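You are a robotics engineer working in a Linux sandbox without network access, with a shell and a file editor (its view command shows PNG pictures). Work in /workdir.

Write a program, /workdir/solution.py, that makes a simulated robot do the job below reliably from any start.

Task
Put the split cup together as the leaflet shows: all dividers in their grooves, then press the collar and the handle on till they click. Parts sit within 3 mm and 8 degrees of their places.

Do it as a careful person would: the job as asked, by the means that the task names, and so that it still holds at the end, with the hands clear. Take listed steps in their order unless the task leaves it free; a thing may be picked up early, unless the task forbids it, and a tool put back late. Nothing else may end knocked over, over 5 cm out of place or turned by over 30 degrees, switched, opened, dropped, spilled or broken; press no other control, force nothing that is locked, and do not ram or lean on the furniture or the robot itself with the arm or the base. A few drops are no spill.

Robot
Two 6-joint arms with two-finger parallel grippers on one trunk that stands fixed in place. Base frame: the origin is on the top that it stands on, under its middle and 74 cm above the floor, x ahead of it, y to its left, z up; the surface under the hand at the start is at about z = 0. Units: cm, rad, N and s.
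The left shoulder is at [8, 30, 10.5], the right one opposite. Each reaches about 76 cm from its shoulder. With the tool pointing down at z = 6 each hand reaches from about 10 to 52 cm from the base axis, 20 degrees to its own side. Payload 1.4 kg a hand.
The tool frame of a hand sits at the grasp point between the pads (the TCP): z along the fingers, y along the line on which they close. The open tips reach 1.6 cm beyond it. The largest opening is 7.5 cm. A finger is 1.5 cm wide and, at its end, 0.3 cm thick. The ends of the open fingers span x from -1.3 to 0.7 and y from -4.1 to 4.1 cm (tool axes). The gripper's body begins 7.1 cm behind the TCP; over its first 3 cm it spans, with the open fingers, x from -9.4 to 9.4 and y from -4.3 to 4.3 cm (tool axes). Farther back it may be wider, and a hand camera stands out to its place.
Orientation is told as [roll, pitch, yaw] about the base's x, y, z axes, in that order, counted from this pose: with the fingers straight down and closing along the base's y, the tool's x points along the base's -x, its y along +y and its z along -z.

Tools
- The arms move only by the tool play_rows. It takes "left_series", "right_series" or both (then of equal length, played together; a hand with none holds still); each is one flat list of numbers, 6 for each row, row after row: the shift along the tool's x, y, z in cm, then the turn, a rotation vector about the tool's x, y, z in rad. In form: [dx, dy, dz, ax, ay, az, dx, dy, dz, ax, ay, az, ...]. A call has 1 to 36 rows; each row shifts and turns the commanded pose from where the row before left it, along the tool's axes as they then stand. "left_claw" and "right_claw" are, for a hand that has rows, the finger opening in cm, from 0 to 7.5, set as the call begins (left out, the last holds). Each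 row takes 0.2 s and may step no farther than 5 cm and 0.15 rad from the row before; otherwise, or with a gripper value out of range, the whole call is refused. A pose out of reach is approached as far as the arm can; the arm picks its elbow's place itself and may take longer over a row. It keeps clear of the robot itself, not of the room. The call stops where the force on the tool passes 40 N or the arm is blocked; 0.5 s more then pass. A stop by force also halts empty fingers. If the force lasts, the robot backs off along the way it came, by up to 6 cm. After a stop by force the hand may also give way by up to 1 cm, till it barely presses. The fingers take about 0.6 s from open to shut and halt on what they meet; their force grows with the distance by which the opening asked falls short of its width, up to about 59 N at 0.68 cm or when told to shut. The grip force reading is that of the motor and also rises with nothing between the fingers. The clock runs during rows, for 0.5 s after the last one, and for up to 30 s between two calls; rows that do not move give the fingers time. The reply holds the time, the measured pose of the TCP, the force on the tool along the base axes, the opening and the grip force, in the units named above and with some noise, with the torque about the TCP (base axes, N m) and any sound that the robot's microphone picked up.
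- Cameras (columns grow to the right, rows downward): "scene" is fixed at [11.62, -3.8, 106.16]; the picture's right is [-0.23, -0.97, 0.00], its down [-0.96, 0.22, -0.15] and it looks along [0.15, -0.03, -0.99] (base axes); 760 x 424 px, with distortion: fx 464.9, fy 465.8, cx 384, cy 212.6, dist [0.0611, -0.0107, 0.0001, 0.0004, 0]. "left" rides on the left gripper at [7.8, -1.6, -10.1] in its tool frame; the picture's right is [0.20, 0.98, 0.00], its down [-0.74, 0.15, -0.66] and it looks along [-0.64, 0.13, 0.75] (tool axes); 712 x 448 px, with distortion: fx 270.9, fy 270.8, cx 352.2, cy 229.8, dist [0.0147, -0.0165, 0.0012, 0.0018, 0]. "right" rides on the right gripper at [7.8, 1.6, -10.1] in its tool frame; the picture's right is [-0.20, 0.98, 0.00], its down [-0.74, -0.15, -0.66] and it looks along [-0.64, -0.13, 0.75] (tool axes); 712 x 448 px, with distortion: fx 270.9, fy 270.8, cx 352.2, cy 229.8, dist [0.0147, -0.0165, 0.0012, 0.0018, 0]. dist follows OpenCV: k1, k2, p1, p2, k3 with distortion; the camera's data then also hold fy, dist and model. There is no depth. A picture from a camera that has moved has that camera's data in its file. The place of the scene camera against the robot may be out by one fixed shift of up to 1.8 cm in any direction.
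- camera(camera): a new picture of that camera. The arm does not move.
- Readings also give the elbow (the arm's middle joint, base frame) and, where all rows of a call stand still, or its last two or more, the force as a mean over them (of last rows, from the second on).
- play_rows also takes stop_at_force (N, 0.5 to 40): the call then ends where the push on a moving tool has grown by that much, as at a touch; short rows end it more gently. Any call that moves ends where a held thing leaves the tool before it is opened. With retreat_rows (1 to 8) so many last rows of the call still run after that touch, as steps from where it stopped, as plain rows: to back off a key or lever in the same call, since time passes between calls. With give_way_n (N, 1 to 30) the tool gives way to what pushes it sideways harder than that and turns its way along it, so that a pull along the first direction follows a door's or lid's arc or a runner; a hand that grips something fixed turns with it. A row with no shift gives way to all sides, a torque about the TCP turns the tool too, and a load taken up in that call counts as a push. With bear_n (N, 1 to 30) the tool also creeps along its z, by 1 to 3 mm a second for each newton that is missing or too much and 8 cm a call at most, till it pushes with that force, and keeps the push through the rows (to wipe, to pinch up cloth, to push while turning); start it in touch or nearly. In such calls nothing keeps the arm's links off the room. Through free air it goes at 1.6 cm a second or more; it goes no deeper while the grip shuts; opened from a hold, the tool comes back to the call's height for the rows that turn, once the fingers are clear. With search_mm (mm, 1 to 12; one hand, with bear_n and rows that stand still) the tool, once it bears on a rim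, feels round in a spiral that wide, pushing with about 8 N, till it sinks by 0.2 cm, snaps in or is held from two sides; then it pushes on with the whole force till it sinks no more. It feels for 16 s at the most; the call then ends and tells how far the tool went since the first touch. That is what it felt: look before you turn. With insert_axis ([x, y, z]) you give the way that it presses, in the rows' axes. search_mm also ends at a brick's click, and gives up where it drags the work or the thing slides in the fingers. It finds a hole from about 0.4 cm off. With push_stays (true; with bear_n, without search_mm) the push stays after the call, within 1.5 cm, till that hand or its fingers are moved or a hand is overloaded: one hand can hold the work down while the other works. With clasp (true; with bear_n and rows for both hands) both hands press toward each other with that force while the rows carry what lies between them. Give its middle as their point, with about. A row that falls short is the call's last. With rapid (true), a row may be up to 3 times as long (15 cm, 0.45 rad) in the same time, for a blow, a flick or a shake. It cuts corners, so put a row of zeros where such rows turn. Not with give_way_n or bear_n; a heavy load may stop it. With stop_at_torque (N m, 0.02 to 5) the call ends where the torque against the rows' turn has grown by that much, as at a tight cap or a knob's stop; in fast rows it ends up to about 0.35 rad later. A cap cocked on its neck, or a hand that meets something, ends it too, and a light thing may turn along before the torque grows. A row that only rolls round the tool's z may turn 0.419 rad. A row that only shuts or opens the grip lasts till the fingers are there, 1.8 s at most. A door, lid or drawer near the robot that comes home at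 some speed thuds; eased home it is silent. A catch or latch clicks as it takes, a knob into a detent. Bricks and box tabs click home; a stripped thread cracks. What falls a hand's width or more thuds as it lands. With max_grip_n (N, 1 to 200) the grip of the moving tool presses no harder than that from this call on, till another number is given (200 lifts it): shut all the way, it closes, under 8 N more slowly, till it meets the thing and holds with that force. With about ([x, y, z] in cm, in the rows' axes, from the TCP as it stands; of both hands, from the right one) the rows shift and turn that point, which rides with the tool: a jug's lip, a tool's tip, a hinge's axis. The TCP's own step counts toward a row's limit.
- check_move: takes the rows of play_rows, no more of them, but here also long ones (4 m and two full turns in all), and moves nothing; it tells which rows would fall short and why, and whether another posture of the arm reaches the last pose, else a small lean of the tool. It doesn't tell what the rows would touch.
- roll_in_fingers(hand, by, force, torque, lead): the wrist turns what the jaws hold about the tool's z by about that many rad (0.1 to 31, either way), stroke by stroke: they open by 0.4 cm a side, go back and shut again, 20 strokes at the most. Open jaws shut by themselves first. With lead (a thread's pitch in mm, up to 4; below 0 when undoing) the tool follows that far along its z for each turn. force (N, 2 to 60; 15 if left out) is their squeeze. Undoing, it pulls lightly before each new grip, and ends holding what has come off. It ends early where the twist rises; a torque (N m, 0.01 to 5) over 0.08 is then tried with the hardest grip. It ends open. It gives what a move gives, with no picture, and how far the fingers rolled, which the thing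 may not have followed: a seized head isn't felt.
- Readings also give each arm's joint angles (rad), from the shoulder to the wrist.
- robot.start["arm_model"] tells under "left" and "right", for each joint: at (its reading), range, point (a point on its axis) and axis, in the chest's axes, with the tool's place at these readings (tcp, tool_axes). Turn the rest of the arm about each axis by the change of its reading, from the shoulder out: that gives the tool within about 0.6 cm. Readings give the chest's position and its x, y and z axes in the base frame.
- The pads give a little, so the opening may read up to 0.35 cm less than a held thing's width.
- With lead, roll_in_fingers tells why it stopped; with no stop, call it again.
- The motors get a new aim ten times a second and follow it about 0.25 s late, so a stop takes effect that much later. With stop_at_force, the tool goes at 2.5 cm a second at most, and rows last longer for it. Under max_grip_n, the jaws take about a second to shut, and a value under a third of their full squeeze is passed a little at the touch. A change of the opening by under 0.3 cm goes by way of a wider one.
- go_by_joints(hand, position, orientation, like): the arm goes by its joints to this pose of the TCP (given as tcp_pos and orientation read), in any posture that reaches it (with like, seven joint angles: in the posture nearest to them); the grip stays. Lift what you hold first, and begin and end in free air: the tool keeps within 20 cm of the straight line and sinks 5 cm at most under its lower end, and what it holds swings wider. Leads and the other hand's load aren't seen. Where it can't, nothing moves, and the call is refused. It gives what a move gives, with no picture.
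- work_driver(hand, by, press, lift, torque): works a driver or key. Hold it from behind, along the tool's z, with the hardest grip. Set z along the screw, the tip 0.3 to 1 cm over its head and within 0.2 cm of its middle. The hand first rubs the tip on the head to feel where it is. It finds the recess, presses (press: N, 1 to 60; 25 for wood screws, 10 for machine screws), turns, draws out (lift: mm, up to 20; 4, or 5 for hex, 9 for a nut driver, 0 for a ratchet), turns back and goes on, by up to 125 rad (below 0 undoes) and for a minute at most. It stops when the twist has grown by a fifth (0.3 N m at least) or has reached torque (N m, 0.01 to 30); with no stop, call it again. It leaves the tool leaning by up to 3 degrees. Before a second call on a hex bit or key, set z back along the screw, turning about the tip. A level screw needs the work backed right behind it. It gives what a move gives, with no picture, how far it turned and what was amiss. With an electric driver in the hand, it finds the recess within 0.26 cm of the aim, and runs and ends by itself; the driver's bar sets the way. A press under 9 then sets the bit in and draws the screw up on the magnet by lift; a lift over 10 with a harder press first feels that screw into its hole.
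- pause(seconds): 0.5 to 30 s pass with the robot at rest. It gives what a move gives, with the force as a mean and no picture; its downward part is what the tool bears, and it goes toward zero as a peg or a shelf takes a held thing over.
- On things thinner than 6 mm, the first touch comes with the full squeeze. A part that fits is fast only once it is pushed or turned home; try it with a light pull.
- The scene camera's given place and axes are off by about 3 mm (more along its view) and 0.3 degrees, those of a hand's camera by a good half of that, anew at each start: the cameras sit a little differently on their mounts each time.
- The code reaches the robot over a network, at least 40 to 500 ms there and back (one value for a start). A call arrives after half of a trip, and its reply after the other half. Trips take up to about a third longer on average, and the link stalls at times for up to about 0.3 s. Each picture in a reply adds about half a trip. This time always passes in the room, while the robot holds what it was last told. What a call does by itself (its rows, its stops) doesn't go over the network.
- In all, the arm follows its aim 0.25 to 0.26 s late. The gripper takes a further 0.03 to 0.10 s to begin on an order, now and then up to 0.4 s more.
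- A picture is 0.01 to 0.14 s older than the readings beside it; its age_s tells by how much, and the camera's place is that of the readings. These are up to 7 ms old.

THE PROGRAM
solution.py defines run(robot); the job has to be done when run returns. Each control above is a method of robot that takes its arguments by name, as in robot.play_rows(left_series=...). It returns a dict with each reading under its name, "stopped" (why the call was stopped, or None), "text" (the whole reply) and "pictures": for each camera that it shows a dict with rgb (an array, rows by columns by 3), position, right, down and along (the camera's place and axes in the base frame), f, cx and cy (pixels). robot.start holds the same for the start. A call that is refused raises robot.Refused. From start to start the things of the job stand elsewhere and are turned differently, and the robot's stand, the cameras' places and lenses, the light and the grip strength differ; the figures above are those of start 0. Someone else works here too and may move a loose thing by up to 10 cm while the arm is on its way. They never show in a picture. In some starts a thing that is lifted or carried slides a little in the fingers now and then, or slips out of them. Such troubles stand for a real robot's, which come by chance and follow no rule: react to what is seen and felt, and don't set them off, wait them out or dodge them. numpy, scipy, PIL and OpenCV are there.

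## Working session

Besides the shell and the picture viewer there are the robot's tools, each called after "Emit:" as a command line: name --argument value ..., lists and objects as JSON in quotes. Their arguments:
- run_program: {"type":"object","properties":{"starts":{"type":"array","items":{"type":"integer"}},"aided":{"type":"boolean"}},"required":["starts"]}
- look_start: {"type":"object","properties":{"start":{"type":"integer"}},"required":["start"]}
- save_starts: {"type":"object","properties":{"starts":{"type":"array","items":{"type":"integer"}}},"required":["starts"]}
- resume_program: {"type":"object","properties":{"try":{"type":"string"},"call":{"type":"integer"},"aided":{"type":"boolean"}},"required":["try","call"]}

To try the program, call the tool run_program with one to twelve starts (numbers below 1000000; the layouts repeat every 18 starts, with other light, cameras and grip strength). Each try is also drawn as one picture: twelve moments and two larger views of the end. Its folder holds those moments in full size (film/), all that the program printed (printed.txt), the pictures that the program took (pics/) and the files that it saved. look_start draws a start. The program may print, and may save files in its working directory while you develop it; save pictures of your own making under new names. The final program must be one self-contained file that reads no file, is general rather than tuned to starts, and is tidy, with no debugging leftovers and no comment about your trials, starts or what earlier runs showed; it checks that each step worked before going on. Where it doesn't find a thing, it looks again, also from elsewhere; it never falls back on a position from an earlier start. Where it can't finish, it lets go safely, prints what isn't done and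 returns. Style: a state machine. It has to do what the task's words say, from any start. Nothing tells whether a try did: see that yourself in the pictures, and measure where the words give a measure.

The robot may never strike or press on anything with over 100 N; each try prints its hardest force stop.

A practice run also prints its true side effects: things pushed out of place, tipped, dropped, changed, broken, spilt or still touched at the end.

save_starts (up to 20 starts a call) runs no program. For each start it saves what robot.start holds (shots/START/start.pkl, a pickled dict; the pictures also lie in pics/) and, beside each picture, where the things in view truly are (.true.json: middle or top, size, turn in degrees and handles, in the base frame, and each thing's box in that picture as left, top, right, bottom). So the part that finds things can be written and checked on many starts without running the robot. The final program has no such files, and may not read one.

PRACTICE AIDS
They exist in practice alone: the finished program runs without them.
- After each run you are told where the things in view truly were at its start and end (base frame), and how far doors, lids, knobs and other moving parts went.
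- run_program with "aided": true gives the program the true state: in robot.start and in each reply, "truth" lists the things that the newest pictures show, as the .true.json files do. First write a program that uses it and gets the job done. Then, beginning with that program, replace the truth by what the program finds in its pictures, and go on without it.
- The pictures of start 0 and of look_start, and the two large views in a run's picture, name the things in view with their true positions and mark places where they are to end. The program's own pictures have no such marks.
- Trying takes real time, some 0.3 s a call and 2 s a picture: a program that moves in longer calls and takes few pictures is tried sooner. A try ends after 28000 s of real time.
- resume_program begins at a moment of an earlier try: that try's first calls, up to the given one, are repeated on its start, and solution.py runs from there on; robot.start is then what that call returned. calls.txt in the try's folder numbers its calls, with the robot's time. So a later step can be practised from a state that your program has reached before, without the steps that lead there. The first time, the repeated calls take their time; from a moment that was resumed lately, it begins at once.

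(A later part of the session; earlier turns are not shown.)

```bash
cd /workdir; cat src/c_kit.py src/d_view.py
```

```text
# ---------------------------------------------------------------- the kit
# The cup's frame: origin under its middle, x toward the lug. The board's frame is that of the nest.

HERE = np.eye(4)
BOARD_TOP = 1.8
GROOVE_PITCH = 1.675


def walls(a, b, thickness, corner, height):
    cut, x, y = 0.293 * corner, a - thickness, b - thickness
    end = prism([(x, -y), (a - cut, cut - b), (a, corner - b), (a, b - corner), (a - cut, b - cut), (x, y)], 2, 0, height)
    side = prism([(-x, y), (cut - a, b - cut), (corner - a, b), (a - corner, b), (a - cut, b - cut), (x, y)], 2, 0, height)
    return [end, mirrored(end, 0), side, mirrored(side, 1)]


def cup_pieces():
    pieces = walls(4.3, 4.5, 0.31, 0.45, 7.0) + [box(-3.99, 3.99, -4.19, 4.19, 0, 0.4)]
    for k in range(-2, 3):
        a, b = (k - 0.5) * GROOVE_PITCH + 0.183, (k + 0.5) * GROOVE_PITCH - 0.183
        rib = prism([(a, 0.4), (b, 0.4), (b, 6.45), (b - 0.05, 6.55), (a + 0.05, 6.55), (a, 6.45)], 0, 3.6, 3.99)
        pieces += [rib, mirrored(rib, 0)]
    cheek = box(5.0, 6.0, 0.5, 0.89, 2.18, 5.0)
    return pieces + [box(4.3, 5.0, -0.89, 0.89, 2.18, 5.0), box(6.0, 6.39, -0.89, 0.89, 2.18, 5.0), cheek, mirrored(cheek, 1)]


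def divider_pieces(height):
    """Origin in the middle of the lower edge, x along it."""
    body = [(3.62, 0), (3.92, 0.3), (3.92, 6.3), (3.82, 6.4)]
    tab = [(1.56, 6.4), (1.56, height - 0.25), (1.31, height)]
    return [prism(half + [(-x, z) for x, z in half], 1, -0.14, 0.14) for half in (body, tab)]


def collar_pieces():
    """Origin in the middle of the skirt's lower rim, the spout toward -x."""
    sided = [box(-4.33, 4.33, 3.96, 4.55, 1.05, 1.55),
             prism([(-7.3, 1.36), (-4.36, 4.41), (-4.18, 4.23), (-7.12, 1.18)], 2, 1.55, 1.8),
             prism([(-4.36, 4.41), (-3.44, 4.75), (-3.44, 4.5), (-4.18, 4.23)], 2, 1.55, 1.8)]
    spout = prism([(-4.53, 4.3), (-7.3, 1.36), (-7.3, -1.36), (-4.53, -4.3)], 2, 1.25, 1.55)
    ends = [box(3.47, 4.33, -3.96, 3.96, 1.05, 1.55), box(-4.33, -3.44, -3.96, 3.96, 1.05, 1.55), spout]
    return walls(4.63, 4.85, 0.3, 0.63, 1.55) + ends + sided + [mirrored(piece, 1) for piece in sided]


def handle_pieces():
    """Origin at the root of the peg, which points along -z; x toward the bar."""
    half = [(3.15, 0.68), (3.27, 0.8), (4.31, 0.8), (4.43, 0.68)]
    bar = prism(half + [(x, -y) for x, y in half], 2, -4.3, 0)
    peg = np.vstack([box(-0.46, 0.46, -0.46, 0.46, -2.1, 0), box(-0.36, 0.36, -0.36, 0.36, -2.3, -2.1)[::2]])
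    return [box(-0.53, 4.43, -0.8, 0.8, 0, 1.17), bar, peg]


@dataclass
class Grip:
    """The tool's pose in a part's frame, the width it grips and the opening it comes with."""
    tool: np.ndarray
    width: float
    opening: float
    cost: float


def pinches(point, closing, approach, depth, width, opening, tilts=(0, 15, 30, -15), best=0, cost=0.0):
    """Grips about one point, with the camera on either side. The fingertips pass the point by `depth`.

    A positive tilt (degrees) lowers the camera's side of the hand.
    """
    grips = []
    for y in (np.array(closing), -np.array(closing)):
        for tilt in tilts:
            t = radians(tilt)
            R = np.c_[np.cross(y, approach), y, approach] @ ry(-t)
            tip = np.array(point) + R[:, 2] * (depth - 0.65 * abs(np.sin(t))) / np.cos(t)
            grips.append(Grip(pose(tip - R @ [0.25, 0, 1.6], R), width, opening, cost + abs(tilt - best) / 60))
    return grips


@dataclass
class Kind:
    """A sort of part.

    `rests` are the ways it can lie, `seating` the grips that can put it in and `carrying` the others.
    Its `lead` point meets the cup `entry` above the seat, and must then be aligned within `tolerance`
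    (a twist); if it catches on an edge, it is wiggled by `wiggle` (along x, along y, about z).
    `pressing` are the ways to press it till it clicks. `twin` is a turn that leaves it looking the same.
    """
    solid: Solid
    rests: list
    seating: list = field(default_factory=list)
    carrying: list = field(default_factory=list)
    pressing: list = field(default_factory=list)
    lead: tuple = (0, 0, 0)
    entry: float = 0.0
    tolerance: tuple = ()
    wiggle: tuple = ()
    twin: np.ndarray = None

    def resting(self, R, x, y, level):
        """The pose, turned by R, with its middle over (x, y) and its lowest point at this level."""
        corners = self.solid.corners @ R.T
        return pose(np.r_[[x, y] - (R @ self.solid.middle)[:2], level - corners[:, 2].min()], R)


X, Y, Z = np.eye(3)


def divider_kind(height, shade):
    seating = pinches((0, 0, height - 1.0), Y, -Z, 0.9, 0.28, 2.6, (20, 25, 30, 35, 40, 45), best=30)
    carrying = [grip for side in (Y, -Y) for x in (2.8, -2.8) for grip in pinches((x, 0, 3.2), Z, side, 0.1, 6.4, 7.5)]
    carrying += [grip for side in (Y, -Y) for grip in pinches((0, 0, 7.4), X, side, 0.1, 3.12, 5.0, cost=0.3)]
    carrying += [grip for side in (X, -X) for grip in pinches(3.1 * side + 3.2 * Z, Y, -side, 0.7, 0.28, 2.6)]
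    carrying += pinches((0, 0, 0.8), Y, Z, 0.7, 0.28, 2.6)
    return Kind(Solid(divider_pieces(height), shade), [rx(pi / 2)], seating, carrying, entry=6.15,
                tolerance=(0.12, 0.06, 0.15, 0.025, 0.025, 0.015), wiggle=(0.1, 0.35, 0.02), twin=pose(R=rz(pi)))


def collar_kind():
    tilts = (0, 10, 20, 30, -10)
    seating = [grip for y in (4.4, -4.4) for x in (0, 1.5, -1.5)
               for grip in pinches((x, y, 1.0), Y, -Z, 0.7, 0.89, 2.4, tilts, best=15, cost=abs(x) / 6)]
    carrying = pinches((4.05, 0, 1.0), X, -Z, 0.7, 1.16, 2.8, tilts)
    carrying += [grip for y in (4.7, -4.7) for grip in pinches((0, y, 0.4), Y, Z, 0.55, 0.3, 2.4)]
    pressing = pinches((0, 0, 1.55), X, -Z, -0.1, 7.5, 7.5, (0, 10, 20, 30, -10, -20))
    return Kind(Solid(collar_pieces(), "dark", True), [rx(0), rx(pi) @ ry(-0.03)], seating, carrying, pressing,
                entry=1.05, tolerance=(0.08, 0.08, 0.15, 0.02, 0.02, 0.015), wiggle=(0.35, 0.35, 0.025))


def handle_kind():
    seating = pinches((2.2, 0, 0.5), Y, -Z, 0.8, 1.6, 3.4, (0, 10, 20, 30, 40), best=20)
    carrying, tilts = [], (0, 10, 20, 30, -10, -20, -30)
    for side in (Y, -Y):
        carrying += pinches((3.79, 0, -3.3), X, side, 0.55, 1.28, 3.0, tilts)
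        carrying += pinches((1.95, 0, 0.3), X, side, 0.55, 4.96, 7.0, cost=0.2)
        carrying += pinches((0, 0, -0.57), Z, side, 0.55, 3.47, 5.4, cost=0.4)
        carrying += pinches((3.79, 0, -1.57), Z, side, 0.55, 5.47, 7.3, cost=0.4)
    pressing = [grip for closing in (X, Y) for grip in pinches((0.3, 0, 1.17), closing, -Z, -0.1, 0, 0, tilts)]
    rests = [rx(pi / 2), rx(-pi / 2), ry(-0.54), rx(pi), ry(pi / 2)]
    return Kind(Solid(handle_pieces(), "dark", True, 0.2), rests, seating, carrying, pressing, lead=(0, 0, -2.3),
                entry=2.3, tolerance=(0.07, 0.07, 0.15, 0.03, 0.03, 0.03), wiggle=(0.35, 0.35, 0.05))


CUP = Kind(Solid(cup_pieces(), "light", True), [rx(0)])
TALL, SHORT = divider_kind(10.8, "teal"), divider_kind(9.0, "pink")
COLLAR, HANDLE = collar_kind(), handle_kind()

# In the leaflet's order: name, kind, seat in the cup, and the holder on the board that it may stand in.
STEPS = [
    ("first tall divider", TALL, pose((0, 0.5 * GROOVE_PITCH, 0.4)), pose((-14, -3, 0))),
    ("second tall divider", TALL, pose((0, -0.5 * GROOVE_PITCH, 0.4)), pose((-26, 4, 0))),
    ("first short divider", SHORT, pose((0, 1.5 * GROOVE_PITCH, 0.4)), pose((-14, 4, 0))),
    ("second short divider", SHORT, pose((0, -1.5 * GROOVE_PITCH, 0.4)), pose((-26, -3, 0))),
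    ("collar", COLLAR, pose((0, 0, 5.95)), None),
    ("handle", HANDLE, pose((5.5, 0, 5.0)), None),
]

NEST = Solid(walls(5.2, 5.4, 0.8, 0.1, 0.8), step=0.6)
HOLDER = Solid([box(-2.9, 2.9, 0.2, 1.0, 0, 1.5), box(-2.9, 2.9, -1.0, -0.2, 0, 1.5)], step=0.6)
FITTINGS = [(NEST, HERE), (Solid([box(-1.1, 1.1, -1.1, 1.1, 0, 5.0)], step=0.6), pose((16, 11.5, 0)))]
FITTINGS += [(HOLDER, holder) for *_, holder in STEPS if holder is not None]
BOARD = Solid([box(-36, 36, -10, 22, -BOARD_TOP, 0)], step=200)
TABLE = Solid([box(-5, 90, -90, 90, -5, 0)], step=200)
UNSURVEYED = Solid([box(16, 90, -55, 55, 0, 14), box(52, 90, -40, 30, 14, 28)], step=200)
LEAFLET = Solid([prism([(23.5, -2), (36.5, 25), (45, 25), (45, -2)], 0, -27, 27)], step=3)
POLE = Solid([box(-3, 8.5, -6, 6, 0, 11), box(-20, 7, -6, 6, 11, 60)], step=3)


# ---------------------------------------------------------------- pictures

DICE = np.random.default_rng(1)


@dataclass
class Fit:
    pose: np.ndarray
    cov: np.ndarray
    share: float
    count: int
    misfit: float = 0.0

    @property
    def merit(self):
        """The share of the model's edges that were found, less for few edges and for straying from the prior."""
        return self.share * self.count / (self.count + 8) - 0.006 * max(0.0, self.misfit - 12)


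class View:
    """One picture. Poses are given in the camera's frame; `frame` is the camera's pose as read."""

    EDGE = 0.012

    def __init__(self, picture):
        self.rgb = picture["rgb"]
        self.size = np.array(self.rgb.shape[1::-1])
        axes = np.c_[picture["right"], picture["down"], picture["along"]]
        self.frame = pose(picture["position"], rot(rotvec(axes)))
        self.focal = np.array([picture["f"], picture.get("fy", picture["f"])])
        self.centre = np.array([picture["cx"], picture["cy"]])
        self.dist = np.array(picture.get("dist", np.zeros(5)), float)
        r, g, b = np.moveaxis(self.rgb.astype(np.float32), 2, 0)
        grey = 0.3 * r + 0.5 * g + 0.2 * b
        self.level = cv2.GaussianBlur(grey, (0, 0), 2.5) + 0.15 * float(np.median(grey))
        self.channels = {"light": grey, "dark": -grey, "teal": (g + b) / 2 - r, "pink": (r + b) / 2 - g}
        self.blockers = []
        self._responses = {}

    def project(self, points):
        x, y = np.moveaxis(points[..., :2] / np.maximum(points[..., 2:], 1e-3), -1, 0)
        k1, k2, p1, p2, k3 = self.dist
        r2 = np.minimum(x * x + y * y, 3.0)
        gain = 1 + r2 * (k1 + r2 * (k2 + r2 * k3))
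        u = x * gain + 2 * p1 * x * y + p2 * (r2 + 2 * x * x)
        v = y * gain + p1 * (r2 + 2 * y * y) + 2 * p2 * x * y
        return np.stack([u, v], axis=-1) * self.focal + self.centre

    def rays(self, pixels):
        K = np.array([[self.focal[0], 0, self.centre[0]], [0, self.focal[1], self.centre[1]], [0, 0, 1]])
        flat = cv2.undistortPoints(np.array(pixels, float).reshape(-1, 1, 2), K, self.dist)[:, 0]
        return np.c_[flat, np.ones(len(flat))]

    def open_to_view(self, points, others=(), border=3):
        """Which points lie in the picture and are not behind the hand or the other solids."""
        pixels = self.project(points)
        seen = (points[:, 2] > 1) & np.all((pixels > border) & (pixels < self.size - 1 - border), axis=1)
        for solid, T, grow in [*self.blockers, *others]:
            back = inv(T)
            seen[seen] = ~solid.hides(back[:3, 3], apply(back, points[seen]), grow)
        return seen

    def edges(self, solid, T, others=(), stride=1):
        """The solid's visible edge points: indices, pixels, and normals toward the falling channel."""
        eye = inv(T)[:3, 3]
        facing = np.einsum("nkj,nj->nk", solid.normals, unit(eye - solid.points))
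        outline = (facing[:, 0] > 0) != (facing[:, 1] > 0)
        crease = (facing.min(1) > 0) & (np.abs(solid.lighter) > 0.12)
        index = np.flatnonzero(outline | crease)[::stride]
        index = index[self.open_to_view(apply(T, solid.points[index]), others)]
        outward = unit(solid.normals[index].sum(1))
        beside = solid.points[index] + 0.01 * outward
        depth = np.where(outline[index, None] & (solid.shade != "light"), 3.0, 1.0)
        index = index[~solid.hides(eye, eye + (beside - eye) * depth)]
        points = solid.points[index]
        side = np.where((solid.lighter[index, None] > 0) == (solid.shade == "light"), solid.normals[index, 1], solid.normals[index, 0])
        away = np.where(outline[index, None], solid.normals[index].sum(1), side)
        pixels = self.project(apply(T, points))
        along = self.project(apply(T, points + 0.01 * solid.tangents[index])) - pixels
        across = unit(along)[:, ::-1] * [1, -1]
        sign = np.sum((self.project(apply(T, points + 0.01 * away)) - pixels) * across, axis=1)
        long_enough = norm(along, axis=1) > 0.002 * self.focal[0] / norm(eye - points, axis=1)
        return index[long_enough], pixels[long_enough], (across * np.sign(sign)[:, None])[long_enough]

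    def group_edges(self, members, T, others=(), stride=1):
        for k, (solid, place) in enumerate(members):
            if solid.shade:
                rest = [(s, T @ p, 0.0) for s, p in members[:k] + members[k + 1:]]
                index, pixels, across = self.edges(solid, T @ place, [*others, *rest], stride)
                if len(index):
                    yield solid, place, index, pixels, across

    def measure(self, shade, pixels, across, reach):
        """Offset and strength of the best edge within `reach` pixels along each normal."""
        offsets = np.arange(-reach - 1.5, reach + 1.6, 0.5)
        sideways = across[:, ::-1] * [1, -1]
        grid = pixels[:, None] + offsets[:, None] * across[:, None]
        profile = sum(cv2.remap(self.channels[shade], (grid + s * sideways[:, None]).astype(np.float32), None,
                                cv2.INTER_CUBIC, borderMode=cv2.BORDER_REPLICATE) for s in (-1, 0, 1)) / 3
        fall = (profile[:, :-4] + profile[:, 1:-3] - profile[:, 3:-1] - profile[:, 4:]) / 3
        level = cv2.remap(self.level, grid[:, 3:-3].astype(np.float32), None, cv2.INTER_LINEAR,
                          borderMode=cv2.BORDER_REPLICATE)
        before, at, after = fall[:, :-2], fall[:, 1:-1], fall[:, 2:]
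        contrast = np.where((at >= before) & (at > after), at / level, 0)
        merit = np.minimum(contrast, 0.15) * np.exp(-0.5 * (offsets[3:-3] / (0.8 * reach)) ** 2)
        best = np.arange(len(pixels)), merit.argmax(1)
        curve = np.minimum(before[best] - 2 * at[best] + after[best], -1e-6)
        fine = np.clip(0.5 * (before[best] - after[best]) / curve, -0.5, 0.5)
        return offsets[3:-3][best[1]] + 0.5 * fine, contrast[best]

    def _linearise(self, members, T, others, reach):
        rows = []
        for solid, place, index, pixels, across in self.group_edges(members, T, others):
            offset, strength = self.measure(solid.shade, pixels, across, reach)
            rows.append(np.c_[apply(place, solid.points[index]), across, pixels + across * offset[:, None], strength])
        return np.vstack(rows) if rows else np.zeros((0, 8))

    def fit(self, members, prior, cov, start=None, others=(), reaches=(6, 4, 2.5, 1.5)):
        """Fits a rigid group of (solid, place) to the picture, weighed against the prior pose."""
        T, weight = prior if start is None else start, inv(cov)
        result = Fit(T, cov, 0.0, 0)
        for reach in reaches:
            rows = self._linearise(members, T, others, reach)
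            if len(rows) < 8:
                return Fit(T, cov, 0.0, len(rows))
            points, across, target, strength = rows[:, :3], rows[:, 3:5], rows[:, 5:7], rows[:, 7]
            trust = np.clip((strength - self.EDGE) / 0.06, 0, 1)
            for width in reach * np.array([0.8, 0.55, 0.4, 0.3]):
                seen = apply(T, points)
                error = np.sum((target - self.project(seen)) * across, axis=1)
                pull = np.c_[across * self.focal, -np.sum(across * self.focal * seen[:, :2], axis=1) / seen[:, 2]]
                pull = pull / seen[:, 2:] @ T[:3, :3]
                jacobian = np.c_[pull, np.cross(points, pull)]
                w = trust / (1 + (error / width) ** 2) ** 2 / (1.0 + 0.3 * reach) ** 2
                normal = jacobian.T @ (jacobian * w[:, None]) + weight
                away = twist_between(prior, T)
                T = nudge(T, np.linalg.solve(normal, jacobian.T @ (w * error) - weight @ away))
            hit = np.clip((strength - self.EDGE) / 0.02, 0, 1) * np.exp(-0.5 * (error / 0.9) ** 2)
            result = Fit(T, inv(normal), float(hit.mean()), len(rows), float(away @ weight @ away))
        return result

    def _response(self, shade, scale):
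        """How well each place of the reduced picture suits an edge, for 16 directions."""
        if (shade, scale) not in self._responses:
            smooth = cv2.GaussianBlur(self.channels[shade], (0, 0), 0.8)
            gx, gy = (cv2.Sobel(smooth, cv2.CV_32F, *d) / (8 * self.level) for d in ((1, 0), (0, 1)))
            size = np.hypot(gx, gy) + 1e-6
            maps = []
            for angle in np.arange(16) * pi / 8:
                agree = np.clip(-(gx * np.cos(angle) + gy * np.sin(angle)) / size, 0, 1) ** 6
                wide = cv2.dilate((agree * np.clip((size - self.EDGE) / 0.05, 0, 1)).astype(np.float32),
                                  np.ones((scale + 1, scale + 1)))
                maps.append(cv2.GaussianBlur(wide, (0, 0), 0.6 * scale)[::scale, ::scale])
            self._responses[shade, scale] = np.pad(np.array(maps), ((0, 0), (64, 64), (64, 64)))
        return self._responses[shade, scale]

    def slide(self, members, T, reach, others=(), scale=2, stride=3):
        """Slides the group's outline over the picture; gives the best score and the pose turned there."""
        half = min(int(reach / scale), 63)
        total, count, middle = 0.0, 0, []
        for solid, _, _, pixels, across in self.group_edges(members, T, others, stride):
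            windows = np.lib.stride_tricks.sliding_window_view(
                self._response(solid.shade, scale), (2 * half + 1, 2 * half + 1), axis=(1, 2))
            u, v = (np.round(pixels / scale).astype(int) + 64 - half).T
            direction = np.round(np.arctan2(across[:, 1], across[:, 0]) * 8 / pi).astype(int) % 16
            total = total + windows[direction, v, u].sum(0)
            count += len(pixels)
            middle += list(pixels)
        if count < 8:
            return 0.0, T
        v, u = np.unravel_index(np.argmax(total), total.shape)
        middle = np.mean(middle, axis=0)
        a, b = unit(self.rays([middle, middle + scale * np.array([u - half, v - half])]))
        return total[v, u] / (count + 8), pose(R=rot(np.cross(a, b))) @ T

    def locate(self, members, prior, cov, others=()):
        """Like `fit`, but first searches as widely as the prior is unsure."""
        corners = np.vstack([apply(place, box(*np.c_[solid.low, solid.high].ravel())) for solid, place in members])
        draws = [nudge(prior, twist) for twist in DICE.multivariate_normal(np.zeros(6), cov, 24)]
        moves = np.array([self.project(apply(T, corners)) for T in draws]) - self.project(apply(prior, corners))
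        blur = np.median(norm(moves, axis=2))
        warp = np.median(norm(moves - np.median(moves, axis=1, keepdims=True), axis=2))
        best = self.fit(members, prior, cov, others=others, reaches=(6, 4, 2.5, 1.5)[int(blur < 1.5):])
        if blur > 2.5:
            tries = [prior] + draws[:int(max(0, 5 * warp - 5))]
            slid = sorted((self.slide(members, T, 3 * blur + 6, others) for T in tries), key=lambda s: -s[0])
            fits = [self.fit(members, prior, cov, T, others, (6, 5, 4, 2.5, 1.5)) for _, T in slid[:3]]
            best = max([best] + fits, key=lambda fit: fit.merit)
        return best

    def blobs(self, shade, grid, size, others, count):
        """The points of a regular grid around which the picture has most of this shade, at this size in cells."""
        points = grid.reshape(-1, 3)
        seen = self.open_to_view(points, others).reshape(grid.shape[:2]).astype(np.float32)
        channel = -self.rgb.max(2).astype(np.float32) if shade == "dark" else self.channels[shade]
        values = cv2.remap(cv2.blur(channel, (3, 3)), self.project(grid).astype(np.float32), None, cv2.INTER_LINEAR)
        near, far = (cv2.GaussianBlur(values * seen, (0, 0), s) / (cv2.GaussianBlur(seen, (0, 0), s) + 1e-3)
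                     for s in (size, 2.2 * size))
        contrast = (near - far) * cv2.GaussianBlur(seen, (0, 0), size)
        peaks = np.flatnonzero((contrast >= cv2.dilate(contrast, np.ones((9, 9)))) & (contrast > 0.5))
        return points[peaks[np.argsort(-contrast.ravel()[peaks])[:count]]]
```

```bash
cd /workdir; cat src/e_arm.py
```

```text
# ---------------------------------------------------------------- the arms' geometry

DOWN = np.diag([-1.0, 1.0, -1.0])
JOINT_LOW = np.array([-2.2, -1.536, -1.536, -3.107, -1.536, -2.059])
JOINT_HIGH = np.array([2.2, 2.059, 1.483, -0.035, 1.536, 2.059])
JOINT_ROOM = 0.07
JOINT_AXES = np.array([Z, Y, Y, Y, X, Z])
LINKS = np.array([(0, 0, 0), (2, 0, 0), (0, 0, 26.4), (24.5, 0, 6), (0, 0, -7.4), (0, 0, 0)])
FLANGE = pose((-4.4, 0, -16.63), DOWN)

FINGER_SECTIONS = [box(-0.4, 0.9, 0, 0.25, 1.55, 1.6), box(-3.3, 0.9, 0, 0.75, -1.35, -1.3),
                   box(-6.8, 0.9, 0, 2.3, -5.05, -5.0), box(-9.4, 0.9, 0, 2.3, -7.0, -6.95)]
FINGER_PIECES = [np.vstack(pair) for pair in zip(FINGER_SECTIONS, FINGER_SECTIONS[1:])]
FINGERS = [Solid(FINGER_PIECES, step=0.6), Solid([mirrored(piece, 1) for piece in FINGER_PIECES], step=0.6)]
PALM = Solid([box(-9.4, 1.2, -5, 5, -10, -6.2), box(-7.6, -1.2, -3.2, 3.2, -19, -10)], step=1.0)
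CAMERA_BODY = Solid([box(5.8, 9.8, -2, 2, -12.5, -8.6), box(-1.2, 7, -1, 1, -13.5, -11)], step=1.0)
LIMBS = {1: Solid([box(-3.8, 3.8, -4, 4, -5, 29)], step=3),
         2: Solid([box(-3.5, 6, -4, 4, -3, 9.5), box(6, 27.5, -3.2, 3.2, 3, 9)], step=2),
         3: Solid([box(-3.5, 3.5, -3.5, 3.5, -10.5, 3)], step=2)}


def tool_axes(heading, tilt, roll=0.0):
    """The fingers lean by `tilt` from straight down toward `heading`."""
    return rz(heading) @ ry(-tilt) @ rz(roll) @ DOWN


def link_frames(shoulder, q):
    """The frame after each joint and, last, the tool's."""
    frames = [pose(shoulder)]
    for link, axis, angle in zip(LINKS, JOINT_AXES, q):
        frames.append(frames[-1] @ pose(link, rot(axis * angle)))
    return frames[1:] + [frames[-1] @ FLANGE]


def joints_for(shoulder, T):
    """Joint angles for one tool pose or a stack of them; NaN beyond the arm's length."""
    wrist = T[..., :3, 3] - 4.4 * T[..., :3, 0] - 16.63 * T[..., :3, 2] - shoulder
    pan = np.arctan2(wrist[..., 1], wrist[..., 0])
    M = T[..., :3, :3] @ DOWN
    c, s = np.cos(pan)[..., None], np.sin(pan)[..., None]
    ahead, aside = c * M[..., 0, :] + s * M[..., 1, :], c * M[..., 1, :] - s * M[..., 0, :]
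    pitch = np.arctan2(ahead[..., 2], M[..., 2, 2])
    r = np.hypot(wrist[..., 0], wrist[..., 1]) - 2 + 7.4 * np.sin(pitch)
    h = wrist[..., 2] + 7.4 * np.cos(pitch)
    upper, fore, span = 26.4, np.hypot(24.5, 6), np.hypot(r, h)
    span = np.where((span > 12) & (span < upper + fore - 0.5), span, np.nan)
    lift = np.arctan2(r, h) - np.arccos((upper ** 2 + span ** 2 - fore ** 2) / (2 * upper * span))
    bend = pi - np.arccos((upper ** 2 + fore ** 2 - span ** 2) / (2 * upper * fore)) - np.arctan2(24.5, 6)
    return np.stack([pan, lift, bend, pitch - lift - bend, -np.arcsin(np.clip(aside[..., 2], -1, 1)),
                     np.arctan2(aside[..., 0], aside[..., 1])], axis=-1)


def joint_room(q):
    """How far the joints are from their nearest limit."""
    return np.nan_to_num(np.minimum(q - JOINT_LOW, JOINT_HIGH - q).min(-1), nan=-9.0)


def gravity_loads(frames):
    """The torque, in N m, that the arm's weight puts on each joint."""
    weights = [(1, (0, 0, 13), 13.7), (2, (12, 0, 5), 8.8), (2, (24.5, 0, 6), 4.9), (6, (-4, 0, -14), 12.8)]
    loads = np.zeros(6)
    for link, centre, weight in weights:
        for j in range(1, min(link, 4) + 1):
            lever, axis = apply(frames[link], centre) - frames[j][:3, 3], frames[j][:3, :3] @ JOINT_AXES[j]
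            loads[j] += weight * (lever[0] * axis[1] - lever[1] * axis[0]) / 100
    return loads


# ---------------------------------------------------------------- estimation

class Guess:
    """A pose together with its dependence on the belief's unknowns (as twists along its own axes)."""

    def __init__(self, T, jacobian):
        self.pose, self.jacobian = T, jacobian

    def __matmul__(self, other):
        return Guess(self.pose @ other.pose, adjoint(inv(other.pose)) @ self.jacobian + other.jacobian)

    def inverse(self):
        return Guess(inv(self.pose), -adjoint(self.pose) @ self.jacobian)


class Belief:
    """A Kalman filter over the arms' errors and the things' poses, in slots of six numbers."""

    SIZE = 108

    def __init__(self):
        self.mean, self.cov, self.used = np.zeros(self.SIZE), np.zeros((self.SIZE, self.SIZE)), 0

    def new_slot(self, deviations):
        slot = slice(self.used, self.used + 6)
        self.used += 6
        self.reset(slot, np.diag(np.square(np.broadcast_to(deviations, 6))))
        return slot

    def reset(self, slot, cov):
        self.mean[slot] = self.cov[slot] = self.cov[:, slot] = 0
        self.cov[slot, slot] = cov

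    def fade(self, slot, keep, added):
        self.mean[slot] *= keep
        self.cov[slot] *= keep
        self.cov[:, slot] *= keep
        self.cov[slot, slot] += added

    def guess(self, anchor, slot):
        return Guess(nudge(anchor, self.mean[slot]), np.eye(self.SIZE)[slot])

    def spread_of(self, guess):
        return guess.jacobian @ self.cov @ guess.jacobian.T

    def absorb(self, guess, prior_cov, fit):
        """Takes in a fit that was made with this guess and covariance as its prior."""
        gain = self.cov @ guess.jacobian.T @ inv(prior_cov)
        self.mean += gain @ twist_between(guess.pose, fit.pose)
        self.cov -= gain @ (prior_cov - fit.cov) @ gain.T
        self.cov = (self.cov + self.cov.T) / 2


class Thing:
    """Something with a pose relative to its parent: the board, the cup, a hand or (None) the base."""

    def __init__(self, belief, name, kind=None, seat=None, holder=None):
        self.belief, self.name, self.kind, self.seat, self.holder = belief, name, kind, seat, holder
        self.slot = belief.new_slot(1.0)
        self.parent = self.anchor = self.last_seen = None

    def put(self, parent, local, cov):
        self.parent, self.anchor = parent, local
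        self.belief.reset(self.slot, cov)

    def forget(self):
        if self.known and self.kind:
            self.last_seen = apply(self.pose, self.kind.solid.middle)
        self.parent = self.anchor = None

    def loosen(self, cov):
        self.belief.fade(self.slot, 1.0, cov)

    @property
    def known(self):
        return self.anchor is not None

    @property
    def local(self):
        return nudge(self.anchor, self.belief.mean[self.slot])

    def guess(self):
        own = self.belief.guess(self.anchor, self.slot)
        return self.parent.guess() @ own if self.parent else own

    @property
    def pose(self):
        return self.parent.pose @ self.local if self.parent else self.local


# ---------------------------------------------------------------- one arm

class Arm:
    """Joint angles and poses are true ones, as far as known, unless they are called `read` or `aim`."""

    DRIFT = 0.008

    def __init__(self, robot, side, belief):
        self.robot, self.name, self.belief = robot, side, belief
        self.shoulder = np.array([6, 30 if side == "left" else -30, 10.5])
        self.offsets, self.sag = belief.new_slot(0.04), belief.new_slot([0, 0.004, 0.006, 0.015, 0.015, 0])
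        self.drift = belief.new_slot(self.DRIFT)
        self.mount_slot = belief.new_slot([0.18] * 3 + [0.005] * 3)
        self.reply, self.load, self.grip, self.clicks = robot.start, None, None, 0
        self.opening = self.reply[side + "_opening"]
        self.aim = self._read_pose()
        self.read = joints_for(self.shoulder, self.aim)
        self.mount = self.mean_mount = inv(self.aim) @ View(robot.start["pictures"][side]).frame
        self.pictures = 0

    def _read_pose(self):
        roll, pitch, yaw = self.reply[self.name + "_orientation"]
        return pose(self.reply[self.name + "_tcp_pos"], rz(yaw) @ ry(pitch) @ rx(roll) @ DOWN)

    def _note(self, T):
        """Takes a new reading; what was learnt about the place just left fades with the way gone."""
        q = joints_for(self.shoulder, T)
        if np.isfinite(q).all():
            way = np.abs(q - self.read)
            keep = np.exp(-norm(way) / 1.5)
            play = 0.0015 ** 2 * np.minimum(way / 0.02, 1)
            self.belief.fade(self.drift, keep, np.diag((1 - keep ** 2) * self.DRIFT ** 2 + play))
            self.read = q

    def _error_map(self, q):
        rows = np.zeros((6, Belief.SIZE))
        rows[:, self.offsets] = rows[:, self.drift] = np.eye(6)
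        rows[:, self.sag] = np.diag(gravity_loads(link_frames(self.shoulder, q)) - [0, 6, 4, 0, 0, 0])
        return rows

    def error(self, q):
        return self._error_map(q) @ self.belief.mean

    @property
    def joints(self):
        return self.read + self.error(self.read)

    def tool_at(self, q):
        return link_frames(self.shoulder, q)[-1]

    @property
    def pose(self):
        return self.tool_at(self.joints)

    def guess(self):
        *frames, tool = link_frames(self.shoulder, self.joints)
        columns = [adjoint(inv(tool) @ frame)[:, 3:] @ axis for frame, axis in zip(frames, JOINT_AXES)]
        return Guess(tool, np.array(columns).T @ self._error_map(self.read))

    def camera(self):
        return self.guess() @ self.belief.guess(self.mount, self.mount_slot)

    def room(self, T):
        """The joints' room to their limits at one tool pose or a stack of them."""
        return joint_room(joints_for(self.shoulder, T) - self.belief.mean[self.offsets])

    def hand(self, T, opening):
        return [(FINGERS[0], T @ pose((0, opening / 2, 0))), (FINGERS[1], T @ pose((0, -opening / 2, 0))),
                (PALM, T), (CAMERA_BODY, T @ pose((0, self.mount[1, 3], 0)))]

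    def bodies(self, q=None, opening=None):
        """The hand, the wrist, the forearm and the upper arm."""
        frames = link_frames(self.shoulder, self.joints if q is None else q)
        hand = self.hand(frames[-1], self.opening if opening is None else opening)
        return hand + [(LIMBS[k], frames[k]) for k in (3, 2, 1)]

    def _listen(self, reply):
        heard = [line for line in reply["text"].splitlines() if line.startswith("heard")]
        self.clicks += any("snap" in line or "click" in line for line in heard)
        return reply

    def picture(self):
        view = View(self._listen(self.robot.camera(camera=self.name))["pictures"][self.name])
        self.pictures += 1
        self.mean_mount = blend(self.mean_mount, inv(self.tool_at(self.read)) @ view.frame, 1 / self.pictures)
        self._note(view.frame @ inv(self.mean_mount))
        hand = self.hand(inv(nudge(self.mount, self.belief.mean[self.mount_slot])), self.opening)
        view.blockers = [(solid, T, 0.3) for solid, T in hand[:3]]
        return view

    def _play(self, aims, claw=None, **options):
        """Plays read poses as rows. Gives False if the arm was stopped or fell short."""
        if claw is not None:
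            options[self.name + "_claw"] = float(claw)
        for first in range(0, len(aims), 36):
            chunk = aims[first:first + 36]
            rows = [twist_between(a, b) for a, b in zip([self.aim] + chunk, chunk)]
            self.reply = self._listen(self.robot.play_rows(**{self.name + "_series": np.ravel(rows).tolist()}, **options))
            self.aim, self.opening = chunk[-1], self.reply[self.name + "_opening"]
            self._note(self._read_pose())
            DBG_reply(self)  #DBG
            if self.reply["stopped"] or "out of reach" in self.reply["text"]:
                self.aim = self._read_pose()
                return False
        return True

    def _to_aim(self, q):
        return self.tool_at(np.clip(q - self.error(q), JOINT_LOW + 0.02, JOINT_HIGH - 0.02))

    def _rows(self, corners, step):
        """Fills in aims between read poses, evenly in the joints."""
        aims = []
        for A, B in zip(corners, corners[1:]):
            a, b = joints_for(self.shoulder, A), joints_for(self.shoulder, B)
            count = 1
            while True:
                leg = [self.tool_at(a + (b - a) * k / count) for k in range(count + 1)]
                strides = np.array([twist_between(u, v) for u, v in zip(leg, leg[1:])])
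                worst = max(norm(strides[:, :3], axis=1).max() / step, norm(strides[:, 3:], axis=1).max() / 0.13)
                if not worst > 1:
                    break
                count = int(count * worst) + 1
            aims += leg[1:] + [B]
        return aims

    def travel(self, stops, claw=None, step=3.5):
        """Goes through free air by these joint angles. The servo's present lag is carried along."""
        self.aim = self.tool_at(self.read)
        return self._play(self._rows([self.aim] + [self._to_aim(q) for q in stops], step), claw)

    def go(self, T, claw=None, step=1.5):
        """A short, straight move of the tool through free air."""
        start = self.pose
        count = int(norm(T[:3, 3] - start[:3, 3]) / step) + 1
        stops = [joints_for(self.shoulder, blend(start, T, (k + 1) / count)) for k in range(count)]
        if not np.isfinite(stops).all():
            return False
        self.aim = self.tool_at(self.read)
        aims = [self._to_aim(q) for q in stops]
        return self._play(self._fill(aims) + aims[-1:], claw)

    def _fill(self, aims):
        filled = []
        for a, b in zip([self.aim] + aims, aims):
            twist = twist_between(a, b)
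            count = int(max(norm(twist[:3]) / 3, norm(twist[3:]) / 0.1)) + 1
            filled += [blend(a, b, (k + 1) / count) for k in range(count)]
        return filled

    def steer(self, twists, claw=None, **options):
        """Moves the aim on from where it is, also in touch: each twist, in the tool's axes, counts from here."""
        return self._play(self._fill([nudge(self.aim, twist) for twist in twists]), claw, **options)

    def set_fingers(self, opening, **options):
        return self._play([self.aim] * 4, opening, **options)

    @property
    def lag(self):
        """How far the aim lies beyond the reading, in the base's axes."""
        return self.aim[:3, 3] - self.tool_at(self.read)[:3, 3]
```

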